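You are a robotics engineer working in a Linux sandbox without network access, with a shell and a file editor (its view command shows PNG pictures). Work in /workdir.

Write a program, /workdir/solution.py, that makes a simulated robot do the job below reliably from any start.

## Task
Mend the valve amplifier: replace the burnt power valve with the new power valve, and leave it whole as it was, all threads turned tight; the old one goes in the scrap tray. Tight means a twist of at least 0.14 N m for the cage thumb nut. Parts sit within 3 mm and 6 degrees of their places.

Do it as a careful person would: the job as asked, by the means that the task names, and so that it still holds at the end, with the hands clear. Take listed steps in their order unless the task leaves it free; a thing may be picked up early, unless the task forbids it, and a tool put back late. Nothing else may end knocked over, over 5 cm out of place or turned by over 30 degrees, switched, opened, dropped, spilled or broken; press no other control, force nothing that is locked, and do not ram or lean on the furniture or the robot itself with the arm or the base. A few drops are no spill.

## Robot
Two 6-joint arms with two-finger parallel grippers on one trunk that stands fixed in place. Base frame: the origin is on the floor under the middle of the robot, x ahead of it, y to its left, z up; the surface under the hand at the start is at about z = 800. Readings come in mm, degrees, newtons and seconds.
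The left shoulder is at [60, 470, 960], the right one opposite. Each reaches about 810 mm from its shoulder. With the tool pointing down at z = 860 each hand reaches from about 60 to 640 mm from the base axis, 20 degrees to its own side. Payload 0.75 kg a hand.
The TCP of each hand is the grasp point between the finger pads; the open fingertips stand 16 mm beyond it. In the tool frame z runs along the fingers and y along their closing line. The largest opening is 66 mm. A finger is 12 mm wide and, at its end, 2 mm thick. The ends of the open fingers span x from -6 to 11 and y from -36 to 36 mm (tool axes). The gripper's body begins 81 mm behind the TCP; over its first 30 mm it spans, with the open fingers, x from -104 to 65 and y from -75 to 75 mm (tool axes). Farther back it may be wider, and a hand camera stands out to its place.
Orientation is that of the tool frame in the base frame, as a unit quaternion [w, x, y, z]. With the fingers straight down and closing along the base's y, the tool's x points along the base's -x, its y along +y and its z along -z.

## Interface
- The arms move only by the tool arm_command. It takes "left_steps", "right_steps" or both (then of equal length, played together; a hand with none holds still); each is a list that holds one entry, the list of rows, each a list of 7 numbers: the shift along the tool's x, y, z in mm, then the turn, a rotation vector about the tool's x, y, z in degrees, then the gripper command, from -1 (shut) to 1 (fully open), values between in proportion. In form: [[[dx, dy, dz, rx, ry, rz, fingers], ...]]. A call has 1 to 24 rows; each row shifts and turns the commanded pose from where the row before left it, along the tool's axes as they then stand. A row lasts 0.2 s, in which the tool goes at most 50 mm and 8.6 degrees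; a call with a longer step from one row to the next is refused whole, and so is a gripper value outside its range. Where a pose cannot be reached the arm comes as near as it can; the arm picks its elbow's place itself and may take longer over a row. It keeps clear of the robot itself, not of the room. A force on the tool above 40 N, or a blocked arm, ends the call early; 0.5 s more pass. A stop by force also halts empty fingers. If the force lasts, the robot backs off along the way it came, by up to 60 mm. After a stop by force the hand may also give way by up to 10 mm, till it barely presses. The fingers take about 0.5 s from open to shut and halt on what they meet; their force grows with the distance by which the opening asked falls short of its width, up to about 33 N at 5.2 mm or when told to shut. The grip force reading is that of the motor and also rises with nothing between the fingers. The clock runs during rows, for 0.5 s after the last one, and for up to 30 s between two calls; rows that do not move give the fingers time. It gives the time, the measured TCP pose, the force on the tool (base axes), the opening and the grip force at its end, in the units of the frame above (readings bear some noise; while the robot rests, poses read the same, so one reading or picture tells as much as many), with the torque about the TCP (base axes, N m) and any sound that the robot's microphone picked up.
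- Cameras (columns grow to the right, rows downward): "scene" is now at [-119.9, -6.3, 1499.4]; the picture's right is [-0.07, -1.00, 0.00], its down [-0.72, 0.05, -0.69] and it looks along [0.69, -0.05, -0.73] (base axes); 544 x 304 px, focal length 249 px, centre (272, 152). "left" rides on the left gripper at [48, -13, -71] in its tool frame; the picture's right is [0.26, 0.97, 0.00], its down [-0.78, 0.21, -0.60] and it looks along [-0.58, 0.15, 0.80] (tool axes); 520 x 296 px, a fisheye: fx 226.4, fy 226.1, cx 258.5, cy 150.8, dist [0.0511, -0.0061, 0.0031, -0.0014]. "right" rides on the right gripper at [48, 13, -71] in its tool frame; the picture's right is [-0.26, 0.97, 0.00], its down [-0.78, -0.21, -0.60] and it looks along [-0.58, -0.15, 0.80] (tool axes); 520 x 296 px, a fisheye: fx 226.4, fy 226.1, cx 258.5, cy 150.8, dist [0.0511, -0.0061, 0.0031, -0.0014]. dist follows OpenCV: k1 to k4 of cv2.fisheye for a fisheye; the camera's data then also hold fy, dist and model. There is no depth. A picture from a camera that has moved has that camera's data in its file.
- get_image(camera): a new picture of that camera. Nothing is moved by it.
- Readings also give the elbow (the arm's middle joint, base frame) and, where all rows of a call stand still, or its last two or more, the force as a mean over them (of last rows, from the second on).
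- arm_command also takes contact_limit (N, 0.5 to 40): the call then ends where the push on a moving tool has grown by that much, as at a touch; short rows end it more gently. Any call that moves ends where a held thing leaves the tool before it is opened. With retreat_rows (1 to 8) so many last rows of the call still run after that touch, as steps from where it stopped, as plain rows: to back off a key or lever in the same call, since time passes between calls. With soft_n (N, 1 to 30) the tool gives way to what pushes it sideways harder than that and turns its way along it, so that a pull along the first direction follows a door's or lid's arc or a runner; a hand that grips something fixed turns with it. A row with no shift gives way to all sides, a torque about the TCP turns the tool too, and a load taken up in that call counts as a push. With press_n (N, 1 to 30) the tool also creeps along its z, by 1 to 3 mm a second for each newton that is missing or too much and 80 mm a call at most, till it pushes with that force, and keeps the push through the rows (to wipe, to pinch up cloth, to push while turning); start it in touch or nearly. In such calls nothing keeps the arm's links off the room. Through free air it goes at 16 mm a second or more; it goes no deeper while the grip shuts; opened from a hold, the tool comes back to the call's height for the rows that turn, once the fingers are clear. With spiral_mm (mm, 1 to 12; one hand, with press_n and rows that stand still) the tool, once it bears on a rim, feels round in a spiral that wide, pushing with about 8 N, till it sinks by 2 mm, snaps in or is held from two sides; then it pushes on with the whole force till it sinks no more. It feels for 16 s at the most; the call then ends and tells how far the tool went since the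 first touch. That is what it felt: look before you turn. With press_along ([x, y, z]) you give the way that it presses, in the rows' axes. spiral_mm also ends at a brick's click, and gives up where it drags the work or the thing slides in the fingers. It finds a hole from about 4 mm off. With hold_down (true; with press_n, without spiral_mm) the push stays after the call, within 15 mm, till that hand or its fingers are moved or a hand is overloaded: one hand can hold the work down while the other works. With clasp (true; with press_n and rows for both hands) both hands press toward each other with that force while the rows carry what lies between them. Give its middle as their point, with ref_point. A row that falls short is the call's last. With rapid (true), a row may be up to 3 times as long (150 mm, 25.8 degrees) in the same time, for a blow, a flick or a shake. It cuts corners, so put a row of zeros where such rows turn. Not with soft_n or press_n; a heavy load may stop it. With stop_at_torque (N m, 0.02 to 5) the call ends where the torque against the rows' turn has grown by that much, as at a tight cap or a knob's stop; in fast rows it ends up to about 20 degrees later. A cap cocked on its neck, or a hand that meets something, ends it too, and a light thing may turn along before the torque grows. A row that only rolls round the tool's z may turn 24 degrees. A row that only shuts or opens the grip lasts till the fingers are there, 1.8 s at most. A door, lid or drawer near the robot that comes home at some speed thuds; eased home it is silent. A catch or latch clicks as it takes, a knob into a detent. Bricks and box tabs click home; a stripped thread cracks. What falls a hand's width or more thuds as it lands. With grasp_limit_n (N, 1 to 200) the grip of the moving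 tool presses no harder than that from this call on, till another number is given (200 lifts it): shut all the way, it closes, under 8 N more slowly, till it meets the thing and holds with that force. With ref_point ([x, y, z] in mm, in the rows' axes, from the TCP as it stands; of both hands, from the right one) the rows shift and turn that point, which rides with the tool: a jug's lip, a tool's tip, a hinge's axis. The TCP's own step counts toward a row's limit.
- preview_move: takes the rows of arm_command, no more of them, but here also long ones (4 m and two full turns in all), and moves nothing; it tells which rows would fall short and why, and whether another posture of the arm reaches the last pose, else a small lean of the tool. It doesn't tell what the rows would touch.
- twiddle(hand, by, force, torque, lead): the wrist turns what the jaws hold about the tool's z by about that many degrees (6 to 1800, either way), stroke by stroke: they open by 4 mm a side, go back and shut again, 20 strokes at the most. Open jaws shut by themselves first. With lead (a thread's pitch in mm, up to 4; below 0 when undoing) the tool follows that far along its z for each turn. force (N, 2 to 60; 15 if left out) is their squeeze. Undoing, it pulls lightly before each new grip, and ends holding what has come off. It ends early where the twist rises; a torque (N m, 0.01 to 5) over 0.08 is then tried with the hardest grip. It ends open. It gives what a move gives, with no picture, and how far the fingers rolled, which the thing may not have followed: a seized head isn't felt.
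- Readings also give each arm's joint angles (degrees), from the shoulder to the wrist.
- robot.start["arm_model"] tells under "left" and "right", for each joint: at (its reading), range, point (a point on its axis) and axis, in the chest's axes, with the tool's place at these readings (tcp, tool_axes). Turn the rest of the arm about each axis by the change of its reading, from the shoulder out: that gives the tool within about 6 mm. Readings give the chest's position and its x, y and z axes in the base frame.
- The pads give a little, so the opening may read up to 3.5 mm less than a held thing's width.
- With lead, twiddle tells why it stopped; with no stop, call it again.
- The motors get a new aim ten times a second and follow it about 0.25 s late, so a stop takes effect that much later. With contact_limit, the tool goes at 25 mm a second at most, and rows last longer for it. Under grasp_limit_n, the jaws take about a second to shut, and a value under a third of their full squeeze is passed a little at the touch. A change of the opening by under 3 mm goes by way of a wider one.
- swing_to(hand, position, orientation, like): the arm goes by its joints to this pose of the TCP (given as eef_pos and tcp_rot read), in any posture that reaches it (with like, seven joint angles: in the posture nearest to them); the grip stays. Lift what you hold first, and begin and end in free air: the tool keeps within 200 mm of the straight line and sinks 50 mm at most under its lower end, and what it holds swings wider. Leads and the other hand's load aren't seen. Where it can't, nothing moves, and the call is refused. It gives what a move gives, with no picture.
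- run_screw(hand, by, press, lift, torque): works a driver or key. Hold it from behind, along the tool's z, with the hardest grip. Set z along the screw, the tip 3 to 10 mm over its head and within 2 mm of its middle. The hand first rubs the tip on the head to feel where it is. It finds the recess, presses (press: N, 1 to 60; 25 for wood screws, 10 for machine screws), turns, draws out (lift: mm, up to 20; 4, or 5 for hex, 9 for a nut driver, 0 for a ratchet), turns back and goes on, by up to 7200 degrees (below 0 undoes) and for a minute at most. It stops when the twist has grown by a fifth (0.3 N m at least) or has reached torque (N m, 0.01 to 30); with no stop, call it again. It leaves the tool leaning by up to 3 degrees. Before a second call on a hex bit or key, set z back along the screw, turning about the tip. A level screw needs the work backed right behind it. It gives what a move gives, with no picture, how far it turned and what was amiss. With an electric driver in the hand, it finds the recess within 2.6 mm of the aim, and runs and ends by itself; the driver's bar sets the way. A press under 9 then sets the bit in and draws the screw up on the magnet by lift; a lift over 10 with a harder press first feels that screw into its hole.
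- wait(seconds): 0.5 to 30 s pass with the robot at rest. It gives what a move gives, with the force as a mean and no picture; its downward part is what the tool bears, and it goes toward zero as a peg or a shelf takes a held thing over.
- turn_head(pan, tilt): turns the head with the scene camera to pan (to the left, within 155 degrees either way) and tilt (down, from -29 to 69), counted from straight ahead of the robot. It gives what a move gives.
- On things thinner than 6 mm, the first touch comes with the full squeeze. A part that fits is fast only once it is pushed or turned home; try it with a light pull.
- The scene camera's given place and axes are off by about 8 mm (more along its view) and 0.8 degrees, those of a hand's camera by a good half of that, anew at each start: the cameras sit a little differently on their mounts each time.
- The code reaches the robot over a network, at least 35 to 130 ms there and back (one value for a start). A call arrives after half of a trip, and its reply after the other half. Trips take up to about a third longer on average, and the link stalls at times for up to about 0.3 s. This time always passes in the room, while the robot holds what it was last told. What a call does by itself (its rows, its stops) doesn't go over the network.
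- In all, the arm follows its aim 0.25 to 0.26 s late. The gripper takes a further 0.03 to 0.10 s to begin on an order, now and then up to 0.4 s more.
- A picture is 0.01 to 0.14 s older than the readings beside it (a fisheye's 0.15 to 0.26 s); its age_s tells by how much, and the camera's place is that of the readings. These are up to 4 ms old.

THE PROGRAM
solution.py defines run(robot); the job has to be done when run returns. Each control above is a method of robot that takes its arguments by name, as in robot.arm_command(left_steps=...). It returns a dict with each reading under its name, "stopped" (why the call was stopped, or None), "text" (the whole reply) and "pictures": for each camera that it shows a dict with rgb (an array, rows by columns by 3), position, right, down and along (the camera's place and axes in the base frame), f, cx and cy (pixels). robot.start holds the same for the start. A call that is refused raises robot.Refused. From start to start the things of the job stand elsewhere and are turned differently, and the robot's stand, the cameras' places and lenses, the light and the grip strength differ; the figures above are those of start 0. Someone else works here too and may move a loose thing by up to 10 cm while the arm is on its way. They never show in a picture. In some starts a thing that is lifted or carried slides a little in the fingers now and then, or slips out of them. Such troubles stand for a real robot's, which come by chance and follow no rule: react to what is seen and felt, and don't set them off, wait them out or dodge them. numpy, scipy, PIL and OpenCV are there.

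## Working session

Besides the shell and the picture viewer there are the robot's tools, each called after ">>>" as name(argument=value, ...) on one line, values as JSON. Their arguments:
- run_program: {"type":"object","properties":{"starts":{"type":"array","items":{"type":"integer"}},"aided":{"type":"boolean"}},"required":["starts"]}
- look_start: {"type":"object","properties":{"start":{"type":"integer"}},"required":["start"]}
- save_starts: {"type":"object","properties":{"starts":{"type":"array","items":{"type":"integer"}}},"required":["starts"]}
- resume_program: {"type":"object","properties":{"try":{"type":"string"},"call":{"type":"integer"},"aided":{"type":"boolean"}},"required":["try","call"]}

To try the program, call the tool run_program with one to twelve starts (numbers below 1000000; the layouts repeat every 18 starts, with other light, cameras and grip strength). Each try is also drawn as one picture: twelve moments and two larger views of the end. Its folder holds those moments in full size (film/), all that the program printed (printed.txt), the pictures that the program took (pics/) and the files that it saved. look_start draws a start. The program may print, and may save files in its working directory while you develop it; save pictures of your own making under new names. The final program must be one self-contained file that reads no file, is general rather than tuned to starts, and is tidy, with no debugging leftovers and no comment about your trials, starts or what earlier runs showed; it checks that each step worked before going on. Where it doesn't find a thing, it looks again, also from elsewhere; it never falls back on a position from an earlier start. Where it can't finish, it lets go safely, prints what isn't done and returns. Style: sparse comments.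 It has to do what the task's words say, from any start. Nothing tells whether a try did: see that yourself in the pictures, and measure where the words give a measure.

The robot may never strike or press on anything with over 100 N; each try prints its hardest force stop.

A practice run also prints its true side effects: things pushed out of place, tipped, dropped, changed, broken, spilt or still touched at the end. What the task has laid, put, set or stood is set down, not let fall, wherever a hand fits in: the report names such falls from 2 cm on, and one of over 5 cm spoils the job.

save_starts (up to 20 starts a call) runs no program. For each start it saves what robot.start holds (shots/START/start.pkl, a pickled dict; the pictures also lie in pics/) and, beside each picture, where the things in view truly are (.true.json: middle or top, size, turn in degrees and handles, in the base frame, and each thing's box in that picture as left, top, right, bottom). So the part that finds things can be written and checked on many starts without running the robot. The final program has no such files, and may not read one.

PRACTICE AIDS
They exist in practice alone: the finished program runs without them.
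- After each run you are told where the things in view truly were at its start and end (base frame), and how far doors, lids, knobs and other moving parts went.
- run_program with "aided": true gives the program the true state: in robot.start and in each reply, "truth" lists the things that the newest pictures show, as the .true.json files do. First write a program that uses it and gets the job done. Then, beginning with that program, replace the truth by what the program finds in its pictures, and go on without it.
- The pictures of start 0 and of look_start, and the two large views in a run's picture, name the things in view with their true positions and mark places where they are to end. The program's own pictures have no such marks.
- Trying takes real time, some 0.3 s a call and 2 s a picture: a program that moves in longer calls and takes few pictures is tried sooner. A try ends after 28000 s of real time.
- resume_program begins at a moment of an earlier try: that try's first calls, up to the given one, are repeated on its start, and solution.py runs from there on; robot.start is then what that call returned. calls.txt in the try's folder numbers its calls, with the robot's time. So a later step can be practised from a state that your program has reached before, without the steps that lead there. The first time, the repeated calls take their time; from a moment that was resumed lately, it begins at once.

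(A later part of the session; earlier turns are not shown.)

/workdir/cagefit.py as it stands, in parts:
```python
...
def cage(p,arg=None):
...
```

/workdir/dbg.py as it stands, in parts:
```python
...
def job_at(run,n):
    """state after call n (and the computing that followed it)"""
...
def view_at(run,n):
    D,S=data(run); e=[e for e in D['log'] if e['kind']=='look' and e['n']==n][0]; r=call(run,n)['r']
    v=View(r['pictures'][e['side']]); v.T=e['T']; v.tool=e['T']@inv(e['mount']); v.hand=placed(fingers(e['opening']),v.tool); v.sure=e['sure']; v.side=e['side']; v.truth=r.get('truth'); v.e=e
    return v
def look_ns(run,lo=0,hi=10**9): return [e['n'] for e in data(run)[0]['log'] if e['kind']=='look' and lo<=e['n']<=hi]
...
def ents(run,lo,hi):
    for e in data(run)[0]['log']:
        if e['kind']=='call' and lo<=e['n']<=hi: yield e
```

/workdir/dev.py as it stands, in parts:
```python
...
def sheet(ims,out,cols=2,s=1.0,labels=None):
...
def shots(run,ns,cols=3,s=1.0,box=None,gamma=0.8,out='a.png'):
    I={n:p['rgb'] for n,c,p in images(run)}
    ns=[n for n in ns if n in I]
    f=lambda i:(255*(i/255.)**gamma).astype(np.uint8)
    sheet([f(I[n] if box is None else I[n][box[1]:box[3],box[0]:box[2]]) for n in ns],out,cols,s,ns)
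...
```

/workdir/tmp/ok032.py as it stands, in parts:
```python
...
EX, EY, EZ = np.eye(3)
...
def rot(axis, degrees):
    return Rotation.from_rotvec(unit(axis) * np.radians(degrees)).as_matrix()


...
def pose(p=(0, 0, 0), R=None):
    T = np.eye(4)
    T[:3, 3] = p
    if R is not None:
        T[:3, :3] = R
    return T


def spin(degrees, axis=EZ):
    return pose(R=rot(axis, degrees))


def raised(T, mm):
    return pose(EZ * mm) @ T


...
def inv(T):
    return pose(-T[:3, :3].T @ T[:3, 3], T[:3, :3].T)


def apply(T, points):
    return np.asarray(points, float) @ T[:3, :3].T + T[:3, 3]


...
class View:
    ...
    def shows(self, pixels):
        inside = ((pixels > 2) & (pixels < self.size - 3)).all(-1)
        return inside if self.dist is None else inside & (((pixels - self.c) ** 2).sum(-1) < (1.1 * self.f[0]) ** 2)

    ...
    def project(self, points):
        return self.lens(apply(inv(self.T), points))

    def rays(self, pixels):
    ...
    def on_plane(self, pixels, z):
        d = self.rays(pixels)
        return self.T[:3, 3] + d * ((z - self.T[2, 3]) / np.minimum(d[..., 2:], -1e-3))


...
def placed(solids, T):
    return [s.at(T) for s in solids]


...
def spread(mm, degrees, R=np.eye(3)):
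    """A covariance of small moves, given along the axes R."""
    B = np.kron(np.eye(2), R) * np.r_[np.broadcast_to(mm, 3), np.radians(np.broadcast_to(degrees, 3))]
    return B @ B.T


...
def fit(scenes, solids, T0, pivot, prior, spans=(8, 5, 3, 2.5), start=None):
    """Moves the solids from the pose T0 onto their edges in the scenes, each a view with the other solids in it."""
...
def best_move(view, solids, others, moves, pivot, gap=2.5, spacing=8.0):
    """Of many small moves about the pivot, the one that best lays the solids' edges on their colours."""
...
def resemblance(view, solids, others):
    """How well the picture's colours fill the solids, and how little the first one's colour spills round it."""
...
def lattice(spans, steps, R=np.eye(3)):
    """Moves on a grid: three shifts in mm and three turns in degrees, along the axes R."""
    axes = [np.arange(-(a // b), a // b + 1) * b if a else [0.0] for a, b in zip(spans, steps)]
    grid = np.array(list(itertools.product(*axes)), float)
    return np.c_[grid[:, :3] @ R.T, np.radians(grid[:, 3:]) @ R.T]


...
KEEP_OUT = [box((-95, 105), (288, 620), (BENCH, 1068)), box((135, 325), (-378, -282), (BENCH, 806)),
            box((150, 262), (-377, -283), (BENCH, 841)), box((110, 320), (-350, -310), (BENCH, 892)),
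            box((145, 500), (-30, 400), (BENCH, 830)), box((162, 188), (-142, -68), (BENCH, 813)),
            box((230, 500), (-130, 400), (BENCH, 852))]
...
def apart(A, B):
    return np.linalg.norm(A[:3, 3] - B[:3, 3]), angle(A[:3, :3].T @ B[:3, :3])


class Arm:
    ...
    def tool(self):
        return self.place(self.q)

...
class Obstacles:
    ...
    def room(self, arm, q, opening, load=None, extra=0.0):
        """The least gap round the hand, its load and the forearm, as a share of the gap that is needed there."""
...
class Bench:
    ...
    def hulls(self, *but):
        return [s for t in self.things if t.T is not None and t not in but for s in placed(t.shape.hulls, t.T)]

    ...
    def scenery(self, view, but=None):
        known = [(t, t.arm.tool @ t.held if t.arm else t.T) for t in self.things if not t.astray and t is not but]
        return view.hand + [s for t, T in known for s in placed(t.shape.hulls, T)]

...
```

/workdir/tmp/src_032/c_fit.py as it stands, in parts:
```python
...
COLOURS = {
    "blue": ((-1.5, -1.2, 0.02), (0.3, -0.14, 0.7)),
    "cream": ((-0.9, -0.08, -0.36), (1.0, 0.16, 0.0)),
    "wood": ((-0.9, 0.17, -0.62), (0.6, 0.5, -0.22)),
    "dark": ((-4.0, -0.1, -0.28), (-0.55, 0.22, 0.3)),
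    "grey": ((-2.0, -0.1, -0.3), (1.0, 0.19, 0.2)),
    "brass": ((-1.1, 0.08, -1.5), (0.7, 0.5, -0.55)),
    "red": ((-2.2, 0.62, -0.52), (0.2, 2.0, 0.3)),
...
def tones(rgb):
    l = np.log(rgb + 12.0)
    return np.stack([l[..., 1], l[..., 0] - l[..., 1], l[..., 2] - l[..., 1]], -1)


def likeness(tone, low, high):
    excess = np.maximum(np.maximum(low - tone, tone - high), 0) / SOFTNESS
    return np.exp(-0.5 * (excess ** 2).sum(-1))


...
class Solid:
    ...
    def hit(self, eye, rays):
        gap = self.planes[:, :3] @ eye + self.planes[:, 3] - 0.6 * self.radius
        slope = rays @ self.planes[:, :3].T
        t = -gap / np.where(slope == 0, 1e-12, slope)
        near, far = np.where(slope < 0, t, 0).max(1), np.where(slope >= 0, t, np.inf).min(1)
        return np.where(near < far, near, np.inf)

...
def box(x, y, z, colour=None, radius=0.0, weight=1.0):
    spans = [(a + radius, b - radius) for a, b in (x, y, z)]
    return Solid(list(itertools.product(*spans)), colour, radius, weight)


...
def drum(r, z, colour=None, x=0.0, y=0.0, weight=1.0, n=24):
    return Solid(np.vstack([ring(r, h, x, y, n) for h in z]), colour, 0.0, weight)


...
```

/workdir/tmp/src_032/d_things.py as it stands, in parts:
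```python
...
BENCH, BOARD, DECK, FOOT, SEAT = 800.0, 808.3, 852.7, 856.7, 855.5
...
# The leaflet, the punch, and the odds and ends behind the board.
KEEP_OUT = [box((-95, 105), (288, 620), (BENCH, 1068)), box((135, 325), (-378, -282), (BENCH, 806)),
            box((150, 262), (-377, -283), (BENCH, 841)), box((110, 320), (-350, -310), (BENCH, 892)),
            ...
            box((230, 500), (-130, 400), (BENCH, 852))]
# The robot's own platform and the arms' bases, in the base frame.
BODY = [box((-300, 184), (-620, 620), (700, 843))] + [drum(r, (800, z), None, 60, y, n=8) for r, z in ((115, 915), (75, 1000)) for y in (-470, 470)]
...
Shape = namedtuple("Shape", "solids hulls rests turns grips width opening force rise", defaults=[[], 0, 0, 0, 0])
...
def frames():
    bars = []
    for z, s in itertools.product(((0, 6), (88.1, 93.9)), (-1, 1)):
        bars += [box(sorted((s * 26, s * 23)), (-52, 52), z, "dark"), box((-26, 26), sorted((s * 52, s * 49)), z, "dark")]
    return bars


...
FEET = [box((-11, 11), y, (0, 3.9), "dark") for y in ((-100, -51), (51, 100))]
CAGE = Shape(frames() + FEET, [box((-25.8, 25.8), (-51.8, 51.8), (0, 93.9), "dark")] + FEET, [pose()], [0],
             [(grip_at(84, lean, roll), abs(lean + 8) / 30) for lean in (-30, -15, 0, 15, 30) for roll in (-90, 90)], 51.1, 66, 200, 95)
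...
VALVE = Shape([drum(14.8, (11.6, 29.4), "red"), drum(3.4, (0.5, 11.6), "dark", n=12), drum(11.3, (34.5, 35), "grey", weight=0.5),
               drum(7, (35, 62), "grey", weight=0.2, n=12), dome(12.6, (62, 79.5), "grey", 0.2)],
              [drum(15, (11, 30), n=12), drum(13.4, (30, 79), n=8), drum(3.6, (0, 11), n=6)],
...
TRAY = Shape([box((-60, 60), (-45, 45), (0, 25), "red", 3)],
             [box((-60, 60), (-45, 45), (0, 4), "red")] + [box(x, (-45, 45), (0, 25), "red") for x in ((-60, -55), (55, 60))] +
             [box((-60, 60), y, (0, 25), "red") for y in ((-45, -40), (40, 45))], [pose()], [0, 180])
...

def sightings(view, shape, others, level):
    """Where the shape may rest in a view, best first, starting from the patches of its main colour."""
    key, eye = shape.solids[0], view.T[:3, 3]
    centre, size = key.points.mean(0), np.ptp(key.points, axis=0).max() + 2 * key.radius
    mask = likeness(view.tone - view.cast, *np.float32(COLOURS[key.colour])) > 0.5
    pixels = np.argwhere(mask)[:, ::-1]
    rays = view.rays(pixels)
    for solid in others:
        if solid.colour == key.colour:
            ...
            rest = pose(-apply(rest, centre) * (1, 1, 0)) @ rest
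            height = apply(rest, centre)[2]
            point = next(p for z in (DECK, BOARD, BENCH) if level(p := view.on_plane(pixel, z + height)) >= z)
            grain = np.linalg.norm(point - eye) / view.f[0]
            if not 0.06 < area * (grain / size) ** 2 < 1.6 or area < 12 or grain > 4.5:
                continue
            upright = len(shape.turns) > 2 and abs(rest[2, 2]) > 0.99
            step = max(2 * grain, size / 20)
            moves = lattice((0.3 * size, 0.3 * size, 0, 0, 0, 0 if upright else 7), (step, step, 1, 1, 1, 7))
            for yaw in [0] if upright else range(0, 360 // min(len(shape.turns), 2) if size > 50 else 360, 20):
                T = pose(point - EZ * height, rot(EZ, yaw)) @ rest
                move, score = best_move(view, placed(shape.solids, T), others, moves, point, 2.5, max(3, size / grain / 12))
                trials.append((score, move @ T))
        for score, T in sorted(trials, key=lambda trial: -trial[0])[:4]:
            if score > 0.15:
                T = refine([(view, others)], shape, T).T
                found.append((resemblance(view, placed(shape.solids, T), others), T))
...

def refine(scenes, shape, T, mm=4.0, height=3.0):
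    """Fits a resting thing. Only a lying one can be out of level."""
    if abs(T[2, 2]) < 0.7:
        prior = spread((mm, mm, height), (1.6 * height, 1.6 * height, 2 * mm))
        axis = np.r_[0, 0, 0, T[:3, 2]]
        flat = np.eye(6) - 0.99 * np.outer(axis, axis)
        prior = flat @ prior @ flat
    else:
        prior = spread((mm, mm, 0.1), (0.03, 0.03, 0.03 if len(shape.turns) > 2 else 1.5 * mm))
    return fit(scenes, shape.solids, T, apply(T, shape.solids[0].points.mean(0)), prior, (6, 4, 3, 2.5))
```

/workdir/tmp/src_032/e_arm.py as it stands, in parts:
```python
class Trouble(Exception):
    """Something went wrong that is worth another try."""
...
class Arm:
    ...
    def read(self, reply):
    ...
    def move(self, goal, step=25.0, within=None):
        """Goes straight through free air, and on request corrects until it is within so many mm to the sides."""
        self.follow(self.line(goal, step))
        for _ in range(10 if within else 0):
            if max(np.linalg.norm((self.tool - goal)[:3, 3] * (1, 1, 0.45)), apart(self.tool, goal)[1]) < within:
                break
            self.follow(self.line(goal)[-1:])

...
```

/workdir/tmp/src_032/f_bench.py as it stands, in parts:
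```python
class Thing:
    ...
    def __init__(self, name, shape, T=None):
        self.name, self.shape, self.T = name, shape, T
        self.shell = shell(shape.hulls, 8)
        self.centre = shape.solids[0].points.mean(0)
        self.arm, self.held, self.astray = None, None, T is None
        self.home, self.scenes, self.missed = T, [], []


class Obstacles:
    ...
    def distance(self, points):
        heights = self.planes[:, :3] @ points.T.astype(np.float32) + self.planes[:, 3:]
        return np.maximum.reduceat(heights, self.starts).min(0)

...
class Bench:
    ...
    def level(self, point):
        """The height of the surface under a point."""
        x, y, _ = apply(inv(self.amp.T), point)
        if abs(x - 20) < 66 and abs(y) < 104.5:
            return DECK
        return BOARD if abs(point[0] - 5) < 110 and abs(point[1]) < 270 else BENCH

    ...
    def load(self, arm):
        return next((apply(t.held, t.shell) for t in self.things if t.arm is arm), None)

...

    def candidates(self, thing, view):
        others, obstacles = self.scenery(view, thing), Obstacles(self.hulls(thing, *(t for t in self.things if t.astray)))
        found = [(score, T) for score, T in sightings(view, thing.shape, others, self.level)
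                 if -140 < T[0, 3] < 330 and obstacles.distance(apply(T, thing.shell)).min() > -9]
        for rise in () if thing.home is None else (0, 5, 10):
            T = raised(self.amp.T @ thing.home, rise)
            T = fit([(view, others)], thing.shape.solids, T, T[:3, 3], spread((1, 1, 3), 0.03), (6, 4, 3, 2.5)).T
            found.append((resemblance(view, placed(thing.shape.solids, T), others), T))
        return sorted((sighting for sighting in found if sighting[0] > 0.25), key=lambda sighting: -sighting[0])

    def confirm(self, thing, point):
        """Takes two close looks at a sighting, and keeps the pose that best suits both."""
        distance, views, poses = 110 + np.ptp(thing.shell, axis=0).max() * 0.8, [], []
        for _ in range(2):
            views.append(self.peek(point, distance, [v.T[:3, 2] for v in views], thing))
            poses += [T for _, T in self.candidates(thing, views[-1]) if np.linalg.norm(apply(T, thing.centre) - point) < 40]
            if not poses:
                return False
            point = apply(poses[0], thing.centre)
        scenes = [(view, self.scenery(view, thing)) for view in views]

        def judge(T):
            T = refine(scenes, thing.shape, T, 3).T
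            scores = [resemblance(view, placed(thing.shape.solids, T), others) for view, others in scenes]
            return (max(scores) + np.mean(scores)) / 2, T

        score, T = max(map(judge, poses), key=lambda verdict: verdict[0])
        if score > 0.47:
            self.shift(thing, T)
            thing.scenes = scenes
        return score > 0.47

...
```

```bash
cd /workdir && export OMP_NUM_THREADS=1 && python3 - <<'E'
from dbg import *
run='031_start184'
for e in ents(run,336,356):
    r=e['r']; 
    if 'left_eef_pos' in r: print(e['n'],len(e['kw'].get('left_steps',[[]])[0]),r['left_eef_pos'],r['left_wrist_force'],r['left_joint angles'],r['left_opening'])
j=job_at(run,350); a=j.arms[0]; print(a.tool,a.sag)
for k,s in enumerate(KEEP_OUT+j.hulls(j.new)): 
    r=Obstacles([s]).room(a,a.q,35)
    if r<2.5: print(k,round(r,2),s.points.min(0),s.points.max(0))
shots(run,look_ns(run,336,356),2)
E
```

```text
336 2 [213.9, 371.0, 1122.2] [0.5, -0.4, 0.3] [32.5, -32.4, 0.0, 107.5, 0.2, 103.9, 32.4] 35.1
337 20 [348.9, 217.0, 866.2] [-0.8, -0.6, 0.4] [38.6, 19.0, 0.0, 103.3, 5.5, 64.7, 27.2] 35.1
339 6 [350.2, 218.0, 867.8] [-0.6, -0.1, -0.2] [38.3, 19.0, 0.0, 103.0, 5.6, 65.1, 27.9] 35.1
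340 10 [345.5, 218.3, 835.7] [0.4, -0.7, 0.7] [38.7, 21.6, 0.0, 106.2, 6.1, 58.9, 27.6] 35.1
342 6 [344.4, 219.0, 831.1] [-2.0, 1.5, -1.5] [38.7, 22.0, 0.0, 106.6, 6.1, 58.2, 27.2] 35.1
343 4 [344.7, 218.6, 830.9] [-2.8, 4.1, -0.5] [38.7, 22.0, 0.0, 106.6, 6.1, 58.1, 27.5] 34.8
344 4 [345.2, 218.4, 830.8] [-3.4, 5.8, 3.9] [38.7, 22.1, 0.0, 106.4, 6.0, 58.2, 27.1] 34.6
345 4 [345.3, 218.1, 830.7] [-2.1, 6.7, 7.6] [38.7, 22.2, 0.0, 106.4, 6.0, 58.2, 27.4] 34.0
346 4 [345.2, 218.6, 829.9] [-0.6, 6.0, 5.7] [38.7, 22.1, 0.0, 106.6, 6.0, 57.9, 27.4] 34.4
347 4 [345.1, 218.4, 829.8] [-0.3, 5.5, 9.8] [38.7, 22.2, 0.0, 106.6, 6.2, 57.9, 27.5] 34.2
348 4 [345.0, 218.4, 829.8] [-2.8, 6.0, 7.5] [38.7, 22.2, 0.0, 106.5, 6.2, 57.9, 27.5] 34.2
349 4 [345.0, 218.4, 829.7] [1.0, 6.7, 7.6] [38.7, 22.2, 0.0, 106.6, 6.2, 57.9, 27.5] 34.0
350 4 [345.0, 218.2, 829.7] [-0.7, 7.5, 8.4] [38.7, 22.2, 0.0, 106.5, 6.2, 57.9, 27.5] 34.0
351 4 [345.0, 218.2, 829.7] [1.5, 7.3, 9.5] [38.7, 22.2, 0.0, 106.5, 6.2, 57.9, 27.5] 34.0
352 4 [345.0, 218.3, 829.6] [0.3, 6.2, 5.8] [38.7, 22.2, 0.0, 106.6, 6.2, 57.9, 27.4] 34.0
353 2 [342.1, 215.6, 827.9] [-1.4, 2.9, 2.7] [39.2, 22.5, 0.0, 106.5, 6.4, 57.9, 27.1] 25.5
354 7 [337.6, 215.7, 829.6] [0.9, 1.4, -2.5] [39.7, 22.5, 0.0, 106.3, 6.2, 59.4, 27.7] 25.5
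355 9 [336.4, 214.3, 833.4] [0.2, -0.3, -2.2] [39.7, 22.4, 0.0, 105.6, 6.6, 60.8, 27.3] 25.5
356 8 [330.2, 213.4, 845.0] [0.3, 0.2, -2.5] [40.3, 21.5, 0.0, 104.6, 6.7, 64.3, 27.5] 25.5
[[ -0.97   0.15  -0.18  -8.74]
 [  0.14   0.99   0.02 143.7 ]
 [  0.18  -0.    -0.98 829.81]
 [  0.     0.     0.     1.  ]] [-0.69  0.28 -0.05 -0.45  0.34 -0.05]
0 1.11 [-95. 288. 800.] [ 105.  620. 1068.]
11 0.58 [ -46.62 -103.65  815.4 ] [ 84.67 103.29 850.  ]
13 2.12 [ 52.02   9.21 859.5 ] [ 75.43  44.43 892.1 ]
14 2.39 [ 50.69 -46.88 859.5 ] [ 74.11 -11.65 892.1 ]
18 2.16 [ -0.94  86.27 850.  ] [  3.06  90.27 862.  ]
28 2.4 [ 27.17  75.15 852.7 ] [ 49.17  97.14 866.9 ]
32 2.34 [-15.38  12.29 866.5 ] [ 14.61  42.28 885.5 ]
33 1.69 [-13.78  13.89 885.5 ] [ 13.02  40.69 934.5 ]
```

View /workdir/tmp/a.png

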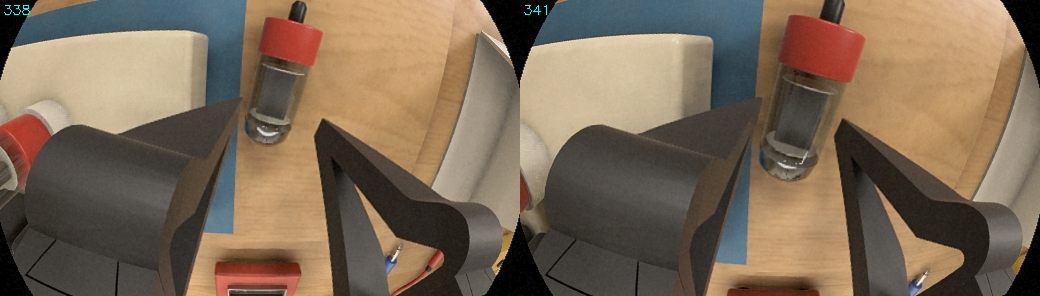

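```bash
cd /workdir && export OMP_NUM_THREADS=1 && cat > t_cast.py <<'E'
from dbg import *
from multiprocessing import Pool
import glob,os
def one(run):
    cast={}; o=[]
    for n in look_ns(run):
        v=view_at(run,n)
        if v.T[2,2]<-0.55: cast[v.side]=v.cast; continue
        j=job_at(run,n)
        ts=[t for t in (j.new,j.old) if t is not None and (t.arm or t.T is not None)]
        P=lambda t: t.T if t.T is not None else v.tool@t.held
        ts=[t for t in ts if np.linalg.norm(P(t)[:3,3]-v.tool[:3,3])<110]
        if not ts: continue
        t=ts[0]; T=P(t); r=[]
        for c in (v.cast,cast[v.side],np.r_[v.cast[0],cast[v.side][1:]]):
            v.cast=np.float32(c); sc=[(v,j.scenery(v,t))]
            f=fit(sc,t.shape.solids,T,T[:3,3],spread(0.7,0.3),(3,2.5)); r+=[f.share,resemblance(v,placed(t.shape.solids,f.T),sc[0][1])]
        o.append([t is j.new,v.T[2,2]]+r)
    return o
R=np.vstack([r for r in Pool(2).map(one,[os.path.basename(p) for p in glob.glob('runs/03[12]_start*')]) if r])
for new in (0,1):
  for lo,hi in ((-0.55,0),(0,0.35),(0.35,1)):
    S=R[(R[:,0]==new)&(R[:,1]>lo)&(R[:,1]<=hi)][:,2:]
    if len(S): print(new,lo,len(S),'mean',S.mean(0),'min',S.min(0))
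E
python3 t_cast.py
```

```text
0 -0.55 3 mean [0.55 0.79 0.54 0.79 0.52 0.78] min [0.53 0.76 0.53 0.75 0.51 0.74]
0 0 32 mean [0.61 0.72 0.59 0.76 0.59 0.75] min [0.45 0.64 0.42 0.68 0.44 0.68]
1 -0.55 31 mean [0.59 0.71 0.57 0.73 0.57 0.73] min [0.09 0.5  0.19 0.53 0.19 0.53]
1 0 7 mean [0.41 0.68 0.41 0.68 0.42 0.68] min [0. 0. 0. 0. 0. 0.]
1 0.35 18 mean [0.58 0.73 0.58 0.78 0.58 0.78] min [0.22 0.53 0.17 0.67 0.17 0.67]
```

```bash
cd /workdir && export OMP_NUM_THREADS=1 && python3 - <<'E'
import re
s=open('src/d_things.py').read()
old=s[s.index('KEEP_OUT = '):s.index("# The robot's own platform")]
new='''KEEP_OUT = [box(x, y, (BENCH, top)) for x, y, top in (
    ((-95, 105), (288, 620), 1068), ((135, 325), (-378, -282), 806), ((150, 262), (-377, -283), 841), ((110, 320), (-350, -310), 892),
    ((130, 380), (258, 460), 816), ((149, 241), (106, 194), 832), ((159, 231), (-27, 47), 815), ((163, 187), (-141, -69), 813),
    ((233, 257), (-117, -93), 851), ((250, 500), (-55, 250), 880), ((165, 350), (-507, -425), 842))]
'''
s=s.replace(old,new)
s=s.replace('drum(7, (35, 62), "grey", weight=0.2, n=12)','drum(7, (35, 62), "steel", weight=0.2, n=12)')
open('src/d_things.py','w').write(s)
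s=open('src/c_fit.py').read()
s=s.replace('''    "brass":''','''    "steel": ((-2.0, -0.1, -0.3), (-0.1, 0.22, 0.2)),
    "brass":''')
open('src/c_fit.py','w').write(s)
s=open('src/e_arm.py').read()
s=s.replace('''        for _ in range(10 if within else 0):
            if max(''','''        for _ in range(10 if within else 0):
            if np.linalg.norm(self.force) > 13:
                raise Trouble(f"the {self.side} hand touches something")
            if max(''')
open('src/e_arm.py','w').write(s)
E
cat > t_cage.py <<'E'
from dbg import *
import glob,os
C=[]
for run in ('032_start339','031_start184','032_start243','032_start377','032_start390'):
    for n in look_ns(run,200):
        j=job_at(run,n)
        if j.cage.T is None or j.cage.T[2,3]>820: continue
        v=view_at(run,n); P=apply(j.cage.T,EZ*47); px=v.project(P[None])[0]; d=np.linalg.norm(v.T[:3,3]-P)
        if d<420 and v.shows(px[None])[0] and 30<px[1]<260 and np.isinf([s.hit(v.T[:3,3],v.rays(px[None])) for s in v.hand]).all(): C.append((round(d),run,n))
print(sorted(C))
pickle.dump(sorted(C),open('tmp/cageviews.pkl','wb'))
ims=[]
for d,run,n in [sorted(C)[i] for i in np.linspace(0,len(C)-1,4).astype(int)]:
    v=view_at(run,n); k=int(14*226/d)|1
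    o=cv2.morphologyEx(v.rgb,cv2.MORPH_OPEN,cv2.getStructuringElement(cv2.MORPH_ELLIPSE,(k,k)))
    m=likeness(tones(cv2.GaussianBlur(o,(0,0),.7))-v.cast,*np.float32(COLOURS['dark']))
    ims+=[v.rgb.astype(np.uint8),o.astype(np.uint8),(m*255).astype(np.uint8)]
sheet(ims,'a.png',3,0.8)
E
python3 t_cage.py
```

```text
[(117, '032_start243', 343), (128, '031_start184', 387), (129, '032_start339', 424), (136, '032_start377', 454), (149, '032_start243', 266), (150, '032_start243', 340), (162, '031_start184', 383), (165, '031_start184', 298), (165, '032_start390', 293), (166, '032_start339', 300), (166, '032_start339', 419), (170, '032_start377', 295), (170, '032_start377', 450), (246, '032_start243', 276), (251, '032_start243', 321), (255, '032_start243', 319), (256, '032_start390', 304), (258, '032_start390', 313), (266, '032_start243', 268), (267, '032_start243', 273), (274, '032_start243', 336), (276, '031_start184', 302), (279, '032_start390', 300), (303, '032_start390', 295), (325, '032_start339', 304), (342, '032_start377', 299)]
```

View /workdir/tmp/a.png

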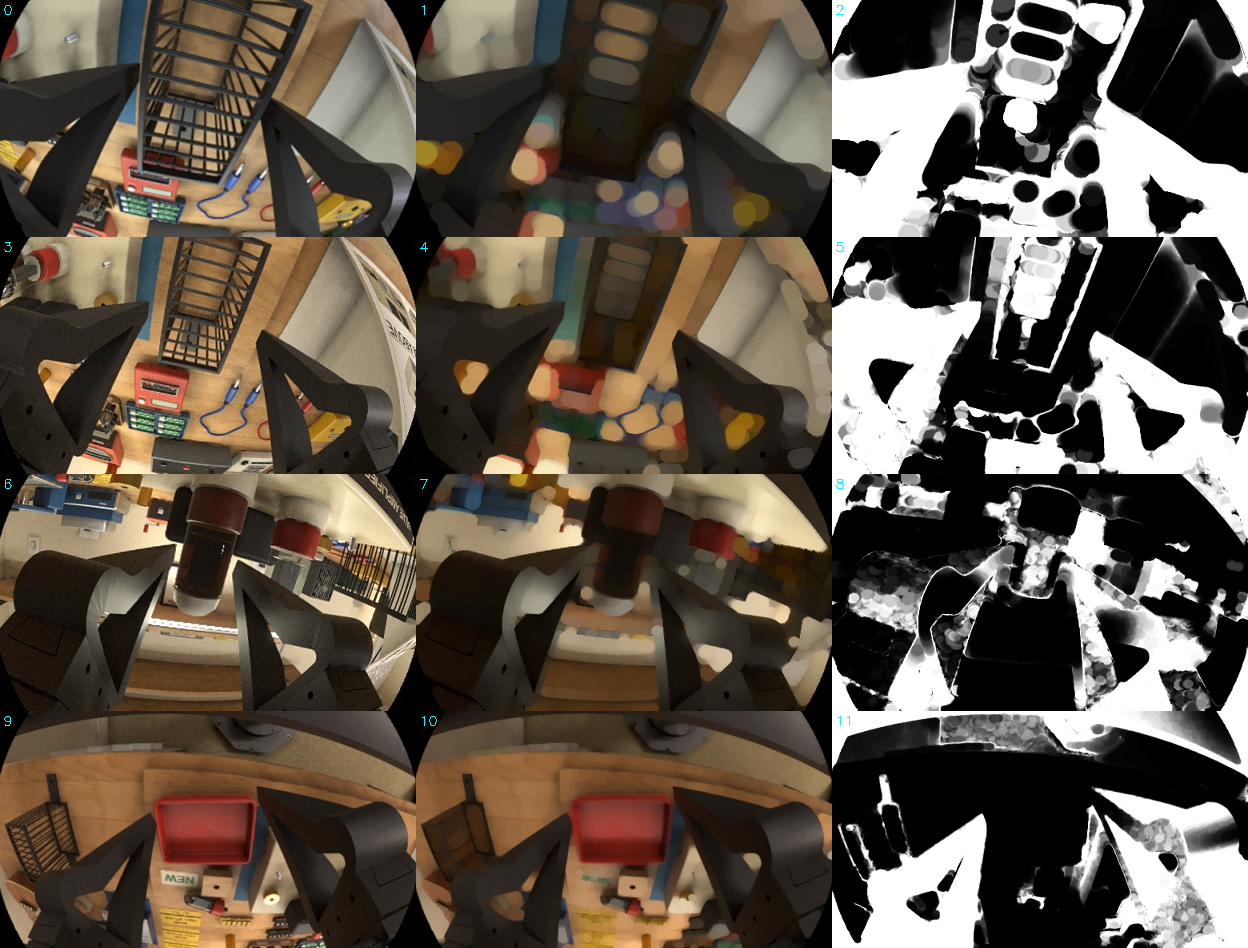

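```bash
cd /workdir && export OMP_NUM_THREADS=1 && python3 - <<'E'
s=open('src/d_things.py').read()
s=s.replace('CAGE = Shape(frames() + FEET,','CAGE = Shape(FEET + frames(),')
old=s[s.index('def sightings'):s.index('def refine')]
new='''def patches(view, key, others):
    """The area and the middle of each patch of a solid's colour that no known solid accounts for."""
    eye, size = view.T[:3, 3], np.ptp(key.points, axis=0)
    mask = (likeness(view.tone - view.cast, *np.float32(COLOURS[key.colour])) > 0.5).astype(np.uint8)
    pixels = np.argwhere(mask)[:, ::-1]
    rays = view.rays(pixels)
    for solid in others:
        if solid.colour == key.colour:
            mask[tuple(pixels[np.isfinite(solid.hit(eye, rays))].T[::-1])] = 0
    if key.colour == "dark":
        bar = int(0.25 * size[:2].min() * view.f[0] / (eye[2] - BENCH)) + 1
        mask = cv2.morphologyEx(mask, cv2.MORPH_OPEN, np.ones((bar, bar)))
    _, _, stats, middles = cv2.connectedComponentsWithStats(mask)
    return zip(stats[1:, 4], middles[1:])


def sightings(view, shape, others, level):
    """Where the shape may rest in a view, starting from the patches of its main colour."""
    key, eye = shape.solids[0], view.T[:3, 3]
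    centre, size = key.points.mean(0), np.ptp(key.points, axis=0).max() + 2 * key.radius
    for area, pixel in patches(view, key, others):
        trials = []
        for rest in shape.rests:
            rest = pose(-apply(rest, centre) * (1, 1, 0)) @ rest
            height = apply(rest, centre)[2]
            point = next(p for z in (DECK, BOARD, BENCH) if level(p := view.on_plane(pixel, z + height)) >= z)
            grain = np.linalg.norm(point - eye) / view.f[0]
            if not 0.06 < area * (grain / size) ** 2 < 1.6 or area < 12 or grain > 4.5 or not -140 < point[0] < 330:
                continue
            upright = len(shape.turns) > 2 and abs(rest[2, 2]) > 0.99
            step = max(2 * grain, size / 20)
            moves = lattice((0.3 * size, 0.3 * size, 0, 0, 0, 0 if upright else 8), (step, step, 1, 1, 1, 4 if shape is CAGE else 8))
            for yaw in [0] if upright else range(0, 180 if shape is TRAY else 360, 20):
                T = pose(point - EZ * height, rot(EZ, yaw)) @ rest
                move, score = best_move(view, placed(shape.solids, T), others, moves, point, 2.5, max(3, size / grain / 12))
                trials.append((score, move @ T))
        for score, T in sorted(trials, key=lambda trial: -trial[0])[:4]:
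            if score > 0.15:
                yield refine([(view, others)], shape, T).T


'''
s=s.replace(old,new)
open('src/d_things.py','w').write(s)

s=open('src/f_bench.py').read()
old=s[s.index('    def candidates'):s.index('    def confirm')]
new='''    def over_home(self, thing, T):
        """How high a thing would stand over its own place; None if it would be elsewhere."""
        if thing.home is not None:
            x, y, z = (inv(self.amp.T @ thing.home) @ T)[:3, 3]
            return z if np.hypot(x, y) < 5 and T[2, 2] > 0.9 else None

    def candidates(self, thing, view):
        others, obstacles = self.scenery(view, thing), self.obstacles(thing, *(t for t in self.things if t.astray))
        poses = [T for T in sightings(view, thing.shape, others, self.level)
                 if obstacles.distance(apply(T, thing.shell)).min() > -9 and self.over_home(thing, T) is None]
        if thing.shape is CAGE:
            poses = [T @ spin(180 * (T[:3, 0] @ thing.T[:3, 0] < 0)) for T in poses]
        for rise in () if thing.home is None else (0, 5, 10):
            T = raised(self.amp.T @ thing.home, rise)
            poses.append(fit([(view, others)], thing.shape.solids, T, T[:3, 3], spread((1, 1, 3), 0.03), (6, 4, 3, 2.5)).T)
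        found = [(resemblance(view, placed(thing.shape.solids, T), others), T) for T in poses]
        return sorted((sighting for sighting in found if sighting[0] > 0.25), key=lambda sighting: -sighting[0])

'''
s=s.replace(old,new)
open('src/f_bench.py','w').write(s)
E
cat > t_cage2.py <<'E'
from dbg import *
import time
from multiprocessing import Pool
def one(a):
    d,run,n=a; j=job_at(run,n); v=view_at(run,n); T0=j.cage.T; t0=time.time(); oth=j.scenery(v,j.cage)
    f=fit([(v,oth)],CAGE.solids,T0,T0[:3,3],spread(1,0.5),(3,2.5))
    j.cage.astray=True
    S=[(resemblance(v,placed(CAGE.solids,T),oth),T) for T in sightings(v,CAGE,oth,j.level)]
    S=[(s,T@spin(180*(T[:3,0]@T0[:3,0]<0))) for s,T in sorted(S,key=lambda x:-x[0])]
    sh=lambda T: fit([(v,oth)],CAGE.solids,T,T[:3,3],spread(0.03,0.01),(2.5,))
    return f'{d} {run[-3:]} {n} el{v.T[2,2]:.1f} true {resemblance(v,placed(CAGE.solids,f.T),oth):.2f} sh{f.share:.2f}/{f.count} | '+' '.join('%.2f sh%.2f (%.0f,%.0f)'%(s,sh(T).share,*apart(T,T0)) for s,T in S[:4])+' %.0fs'%(time.time()-t0)
print('\n'.join(Pool(2).map(one,pickle.load(open('tmp/cageviews.pkl','rb')),1)))
E
python3 t_cage2.py
```

```text
117 243 343 el-0.8 true 0.04 sh0.54/240 | 0.09 sh0.47 (114,0) 0.09 sh0.47 (114,1) 0.08 sh0.22 (131,69) 0.06 sh0.16 (165,78) 12s
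128 184 387 el-1.0 true 0.13 sh0.69/372 | 0.22 sh0.30 (156,0) 0.21 sh0.28 (152,4) 0.13 sh0.68 (0,0) 0.13 sh0.68 (0,0) 5s
129 339 424 el-1.0 true 0.13 sh0.72/374 | 0.19 sh0.44 (138,0) 0.17 sh0.25 (142,10) 0.14 sh0.70 (0,0) 0.14 sh0.70 (0,0) 4s
136 377 454 el-0.9 true 0.10 sh0.63/311 | 0.18 sh0.05 (283,21) 0.16 sh0.09 (286,16) 0.14 sh0.20 (171,25) 0.13 sh0.15 (107,40) 6s
149 243 266 el-0.8 true 0.10 sh0.69/252 | 0.21 sh0.37 (247,81) 0.20 sh0.33 (248,79) 0.19 sh0.16 (206,47) 0.13 sh0.18 (222,74) 5s
150 243 340 el-0.8 true 0.11 sh0.71/258 | 0.31 sh0.35 (247,71) 0.20 sh0.44 (247,82) 0.19 sh0.16 (202,46) 0.12 sh0.11 (224,78) 4s
162 184 383 el-1.0 true 0.15 sh0.70/298 | 0.26 sh0.35 (289,1) 0.22 sh0.25 (278,22) 0.18 sh0.35 (286,0) 0.16 sh0.12 (165,31) 3s
165 184 298 el-1.0 true 0.16 sh0.71/255 | 0.20 sh0.24 (287,1) 0.20 sh0.21 (141,14) 0.16 sh0.71 (0,0) 0.16 sh0.71 (0,0) 4s
165 390 293 el-0.8 true 0.11 sh0.69/243 | 0.25 sh0.31 (250,65) 0.21 sh0.38 (241,11) 0.21 sh0.67 (262,37) 0.19 sh0.17 (213,59) 3s
166 339 300 el-1.0 true 0.16 sh0.71/292 | 0.19 sh0.29 (145,18) 0.17 sh0.69 (0,0) 0.17 sh0.69 (0,0) 0.17 sh0.25 (139,1) 4s
166 339 419 el-1.0 true 0.16 sh0.72/294 | 0.18 sh0.37 (297,0) 0.15 sh0.19 (278,22) 0.12 sh0.33 (292,2) 0.11 sh0.14 (159,24) 1s
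170 377 295 el-0.9 true 0.13 sh0.63/247 | 0.15 sh0.16 (114,26) 0.14 sh0.15 (111,49) 0.10 sh0.21 (333,51) 0.08 sh0.11 (209,58) 5s
170 377 450 el-0.9 true 0.13 sh0.64/256 | 0.15 sh0.17 (129,18) 0.14 sh0.42 (138,1) 0.10 sh0.21 (338,19) 0.09 sh0.26 (332,53) 8s
246 243 276 el0.3 true 0.00 sh0.93/39 |  0s
251 243 321 el0.4 true 0.00 sh0.55/27 |  0s
255 243 319 el0.4 true 0.00 sh0.88/42 | 0.00 sh0.17 (230,85) 0.00 sh0.06 (203,55) 0s
256 390 304 el0.3 true 0.00 sh0.83/38 | 0.00 sh0.53 (89,62) 0.00 sh0.64 (99,54) 0.00 sh0.50 (67,81) 0.00 sh0.56 (28,59) 0s
258 390 313 el0.3 true 0.00 sh0.49/23 | 0.00 sh0.12 (185,61) 0.00 sh0.03 (209,86) 0.00 sh0.00 (210,58) 1s
266 243 268 el-0.7 true 0.14 sh0.69/138 | 0.15 sh0.67 (0,0) 0.14 sh0.71 (0,0) 0.13 sh0.50 (245,79) 0.12 sh0.45 (84,88) 6s
267 243 273 el0.3 true 0.00 sh0.52/28 | 0.00 sh0.22 (13,35) 0.00 sh0.22 (41,80) 0.00 sh0.18 (67,78) 0.00 sh0.18 (4,49) 1s
274 243 336 el0.4 true 0.00 sh0.68/38 | 0.00 sh0.22 (35,62) 0.00 sh0.22 (36,64) 0.00 sh0.11 (61,82) 0s
276 184 302 el-0.9 true 0.12 sh0.80/176 | 0.27 sh0.20 (384,13) 0.19 sh0.50 (211,21) 0.19 sh0.40 (346,43) 0.18 sh0.80 (205,13) 5s
279 390 300 el0.3 true 0.00 sh0.32/18 | 0.00 sh0.20 (36,22) 0.00 sh0.17 (43,18) 0.00 sh0.20 (27,39) 0.00 sh0.09 (65,1) 1s
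303 390 295 el-0.8 true 0.12 sh0.69/139 | 0.29 sh0.68 (1,0) 0.29 sh0.67 (1,0) 0.12 sh0.71 (1,0) 0.12 sh0.66 (2,0) 6s
325 339 304 el-0.9 true 0.00 sh0.68/93 | 0.18 sh0.14 (170,58) 0.16 sh0.43 (187,78) 0.16 sh0.71 (195,83) 0.13 sh0.29 (229,70) 4s
342 377 299 el-0.9 true 0.11 sh0.77/112 | 0.24 sh0.80 (1,0) 0.24 sh0.77 (1,0) 0.17 sh0.00 (209,90) 0.16 sh0.67 (146,21) 5s
```

```bash
cd /workdir && export OMP_NUM_THREADS=1 && python3 - <<'E'
s=open('src/d_things.py').read()
s=s.replace('CAGE = Shape(FEET + frames(), [box((-25.8, 25.8), (-51.8, 51.8), (0, 93.9), "dark")]','CAGE = Shape(frames() + FEET, [box((-25.8, 25.8), (-51.8, 51.8), (0, 93.9), "shade")]')
s=s.replace('''    if key.colour == "dark":
        bar = int(0.25 * size[:2].min() * view.f[0] / (eye[2] - BENCH)) + 1
        mask = cv2.morphologyEx(mask, cv2.MORPH_OPEN, np.ones((bar, bar)))
''','')
s=s.replace('''    eye, size = view.T[:3, 3], np.ptp(key.points, axis=0)
    mask =''','''    mask =''').replace('solid.hit(eye, rays))].T[::-1])] = 0','solid.hit(view.T[:3, 3], rays))].T[::-1])] = 0')
s=s.replace('''0 if upright else 8), (step, step, 1, 1, 1, 4 if shape is CAGE else 8))''','''0 if upright else 7), (step, step, 1, 1, 1, 7))''')
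s=s.replace('''def refine(''','''def cage_sightings(view, others, level):
    """Where the cage may stand near the middle of a view. Its thin bars are first merged into one dark block."""
    middle, block, trials = view.on_plane(view.c, DECK), copy.copy(view), []
    gap = int(16 * view.f[0] / np.linalg.norm(middle - view.T[:3, 3])) + 1
    block.tone = tones(cv2.morphologyEx(view.smooth, cv2.MORPH_OPEN, np.ones((gap, gap))))
    coarse, fine = lattice((25, 25, 0, 0, 0, 0), (5,) * 6), lattice((9, 9, 0, 0, 0, 9), (1.5,) * 6)
    for x, y, yaw in itertools.product(range(-100, 101, 50), range(-100, 101, 50), range(0, 180, 12)):
        point = middle + (x, y, 0)
        T = pose((*point[:2], level(point)), rot(EZ, yaw))
        move, score = best_move(block, placed(CAGE.hulls, T), others, coarse, point, 4.0)
        trials.append((score, move @ T))
    for _, T in sorted(trials, key=lambda trial: -trial[0])[:8]:
        T = raised(T, level(T[:3, 3]) - T[2, 3])
        yield refine([(view, others)], CAGE, best_move(view, placed(CAGE.solids, T), others, fine, T[:3, 3], 1.5)[0] @ T, 2).T


def match(view, shape, T, others):
    """How well a view shows a shape at T, from 0 to 1. The cage has no faces to show, only edges."""
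    if shape is not CAGE:
        return resemblance(view, placed(shape.solids, T), others)
    found = fit([(view, others)], shape.solids, T, T[:3, 3], spread(0.03, 0.01), (2.5,))
    return found.share * min(found.count / 100, 1)


def refine(''')
open('src/d_things.py','w').write(s)
s=open('src/c_fit.py').read()
s=s.replace('''    "grey":''','''    "shade": ((-4.0, -0.3, -0.8), (-0.55, 0.6, 0.4)),
    "grey":''')
open('src/c_fit.py','w').write(s)
s=open('src/f_bench.py').read()
s=s.replace('self.centre = shape.solids[0].points.mean(0)','self.centre = shape.hulls[0].points.mean(0)')
old=s[s.index('        poses = [T for T in sightings'):s.index('        for rise in ()')]
new='''        if thing.shape is CAGE:
            poses = [T @ spin(180 * (T[:3, 0] @ thing.T[:3, 0] < 0)) for T in cage_sightings(view, others, self.level)]
        else:
            poses = sightings(view, thing.shape, others, self.level)
        poses = [T for T in poses if obstacles.distance(apply(T, thing.shell)).min() > -9 and self.over_home(thing, T) is None]
'''
s=s.replace(old,new)
s=s.replace('found = [(resemblance(view, placed(thing.shape.solids, T), others), T) for T in poses]','found = [(match(view, thing.shape, T, others), T) for T in poses]')
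s=s.replace('scores = [resemblance(view, placed(thing.shape.solids, T), others) for view, others in scenes]','scores = [match(view, thing.shape, T, others) for view, others in scenes]')
open('src/f_bench.py','w').write(s)
E
cat > t_cage2.py <<'E'
from dbg import *
import time
from multiprocessing import Pool
def one(a):
    d,run,n=a; j=job_at(run,n); v=view_at(run,n); T0=j.cage.T; t0=time.time(); oth=j.scenery(v,j.cage)
    if v.T[2,2]>-0.5: return ''
    j.cage.astray=True; j.cage.centre=np.array([0,0,47.])
    S=j.candidates(j.cage,v)
    return f'{d} {run[-3:]} {n} el{v.T[2,2]:.1f} off {np.linalg.norm(v.on_plane(v.c,DECK)[:2]-T0[:2,3]):.0f} true {match(v,CAGE,T0,oth):.2f} | '+' '.join('%.2f (%.0f,%.0f)'%(s,*apart(T,T0)) for s,T in S[:8])+' %.0fs\n'%(time.time()-t0)
print(''.join(Pool(2).map(one,pickle.load(open('tmp/cageviews.pkl','rb')),1)))
E
python3 t_cage2.py
```

```text
117 243 343 el-0.8 off 44 true 0.52 |  2s
128 184 387 el-1.0 off 11 true 0.69 | 0.49 (31,0) 2s
129 339 424 el-1.0 off 16 true 0.73 | 0.38 (37,90) 2s
136 377 454 el-0.9 off 24 true 0.62 | 0.48 (21,0) 2s
149 243 266 el-0.8 off 68 true 0.69 |  2s
150 243 340 el-0.8 off 70 true 0.71 | 0.70 (0,0) 0.63 (14,0) 2s
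162 184 383 el-1.0 off 34 true 0.67 | 0.69 (0,0) 2s
165 184 298 el-1.0 off 40 true 0.72 | 0.42 (40,0) 2s
165 390 293 el-0.8 off 78 true 0.68 | 0.68 (0,0) 2s
166 339 300 el-1.0 off 41 true 0.71 |  2s
166 339 419 el-1.0 off 42 true 0.73 | 0.44 (50,0) 2s
170 377 295 el-0.9 off 49 true 0.68 | 0.68 (0,0) 0.68 (0,0) 0.52 (39,0) 2s
170 377 450 el-0.9 off 48 true 0.63 | 0.64 (0,0) 0.55 (21,0) 2s
266 243 268 el-0.7 off 209 true 0.72 |  2s
276 184 302 el-0.9 off 201 true 0.79 |  2s
303 390 295 el-0.8 off 196 true 0.69 |  2s
325 339 304 el-0.9 off 245 true 0.63 |  2s
342 377 299 el-0.9 off 262 true 0.78 |  2s
```

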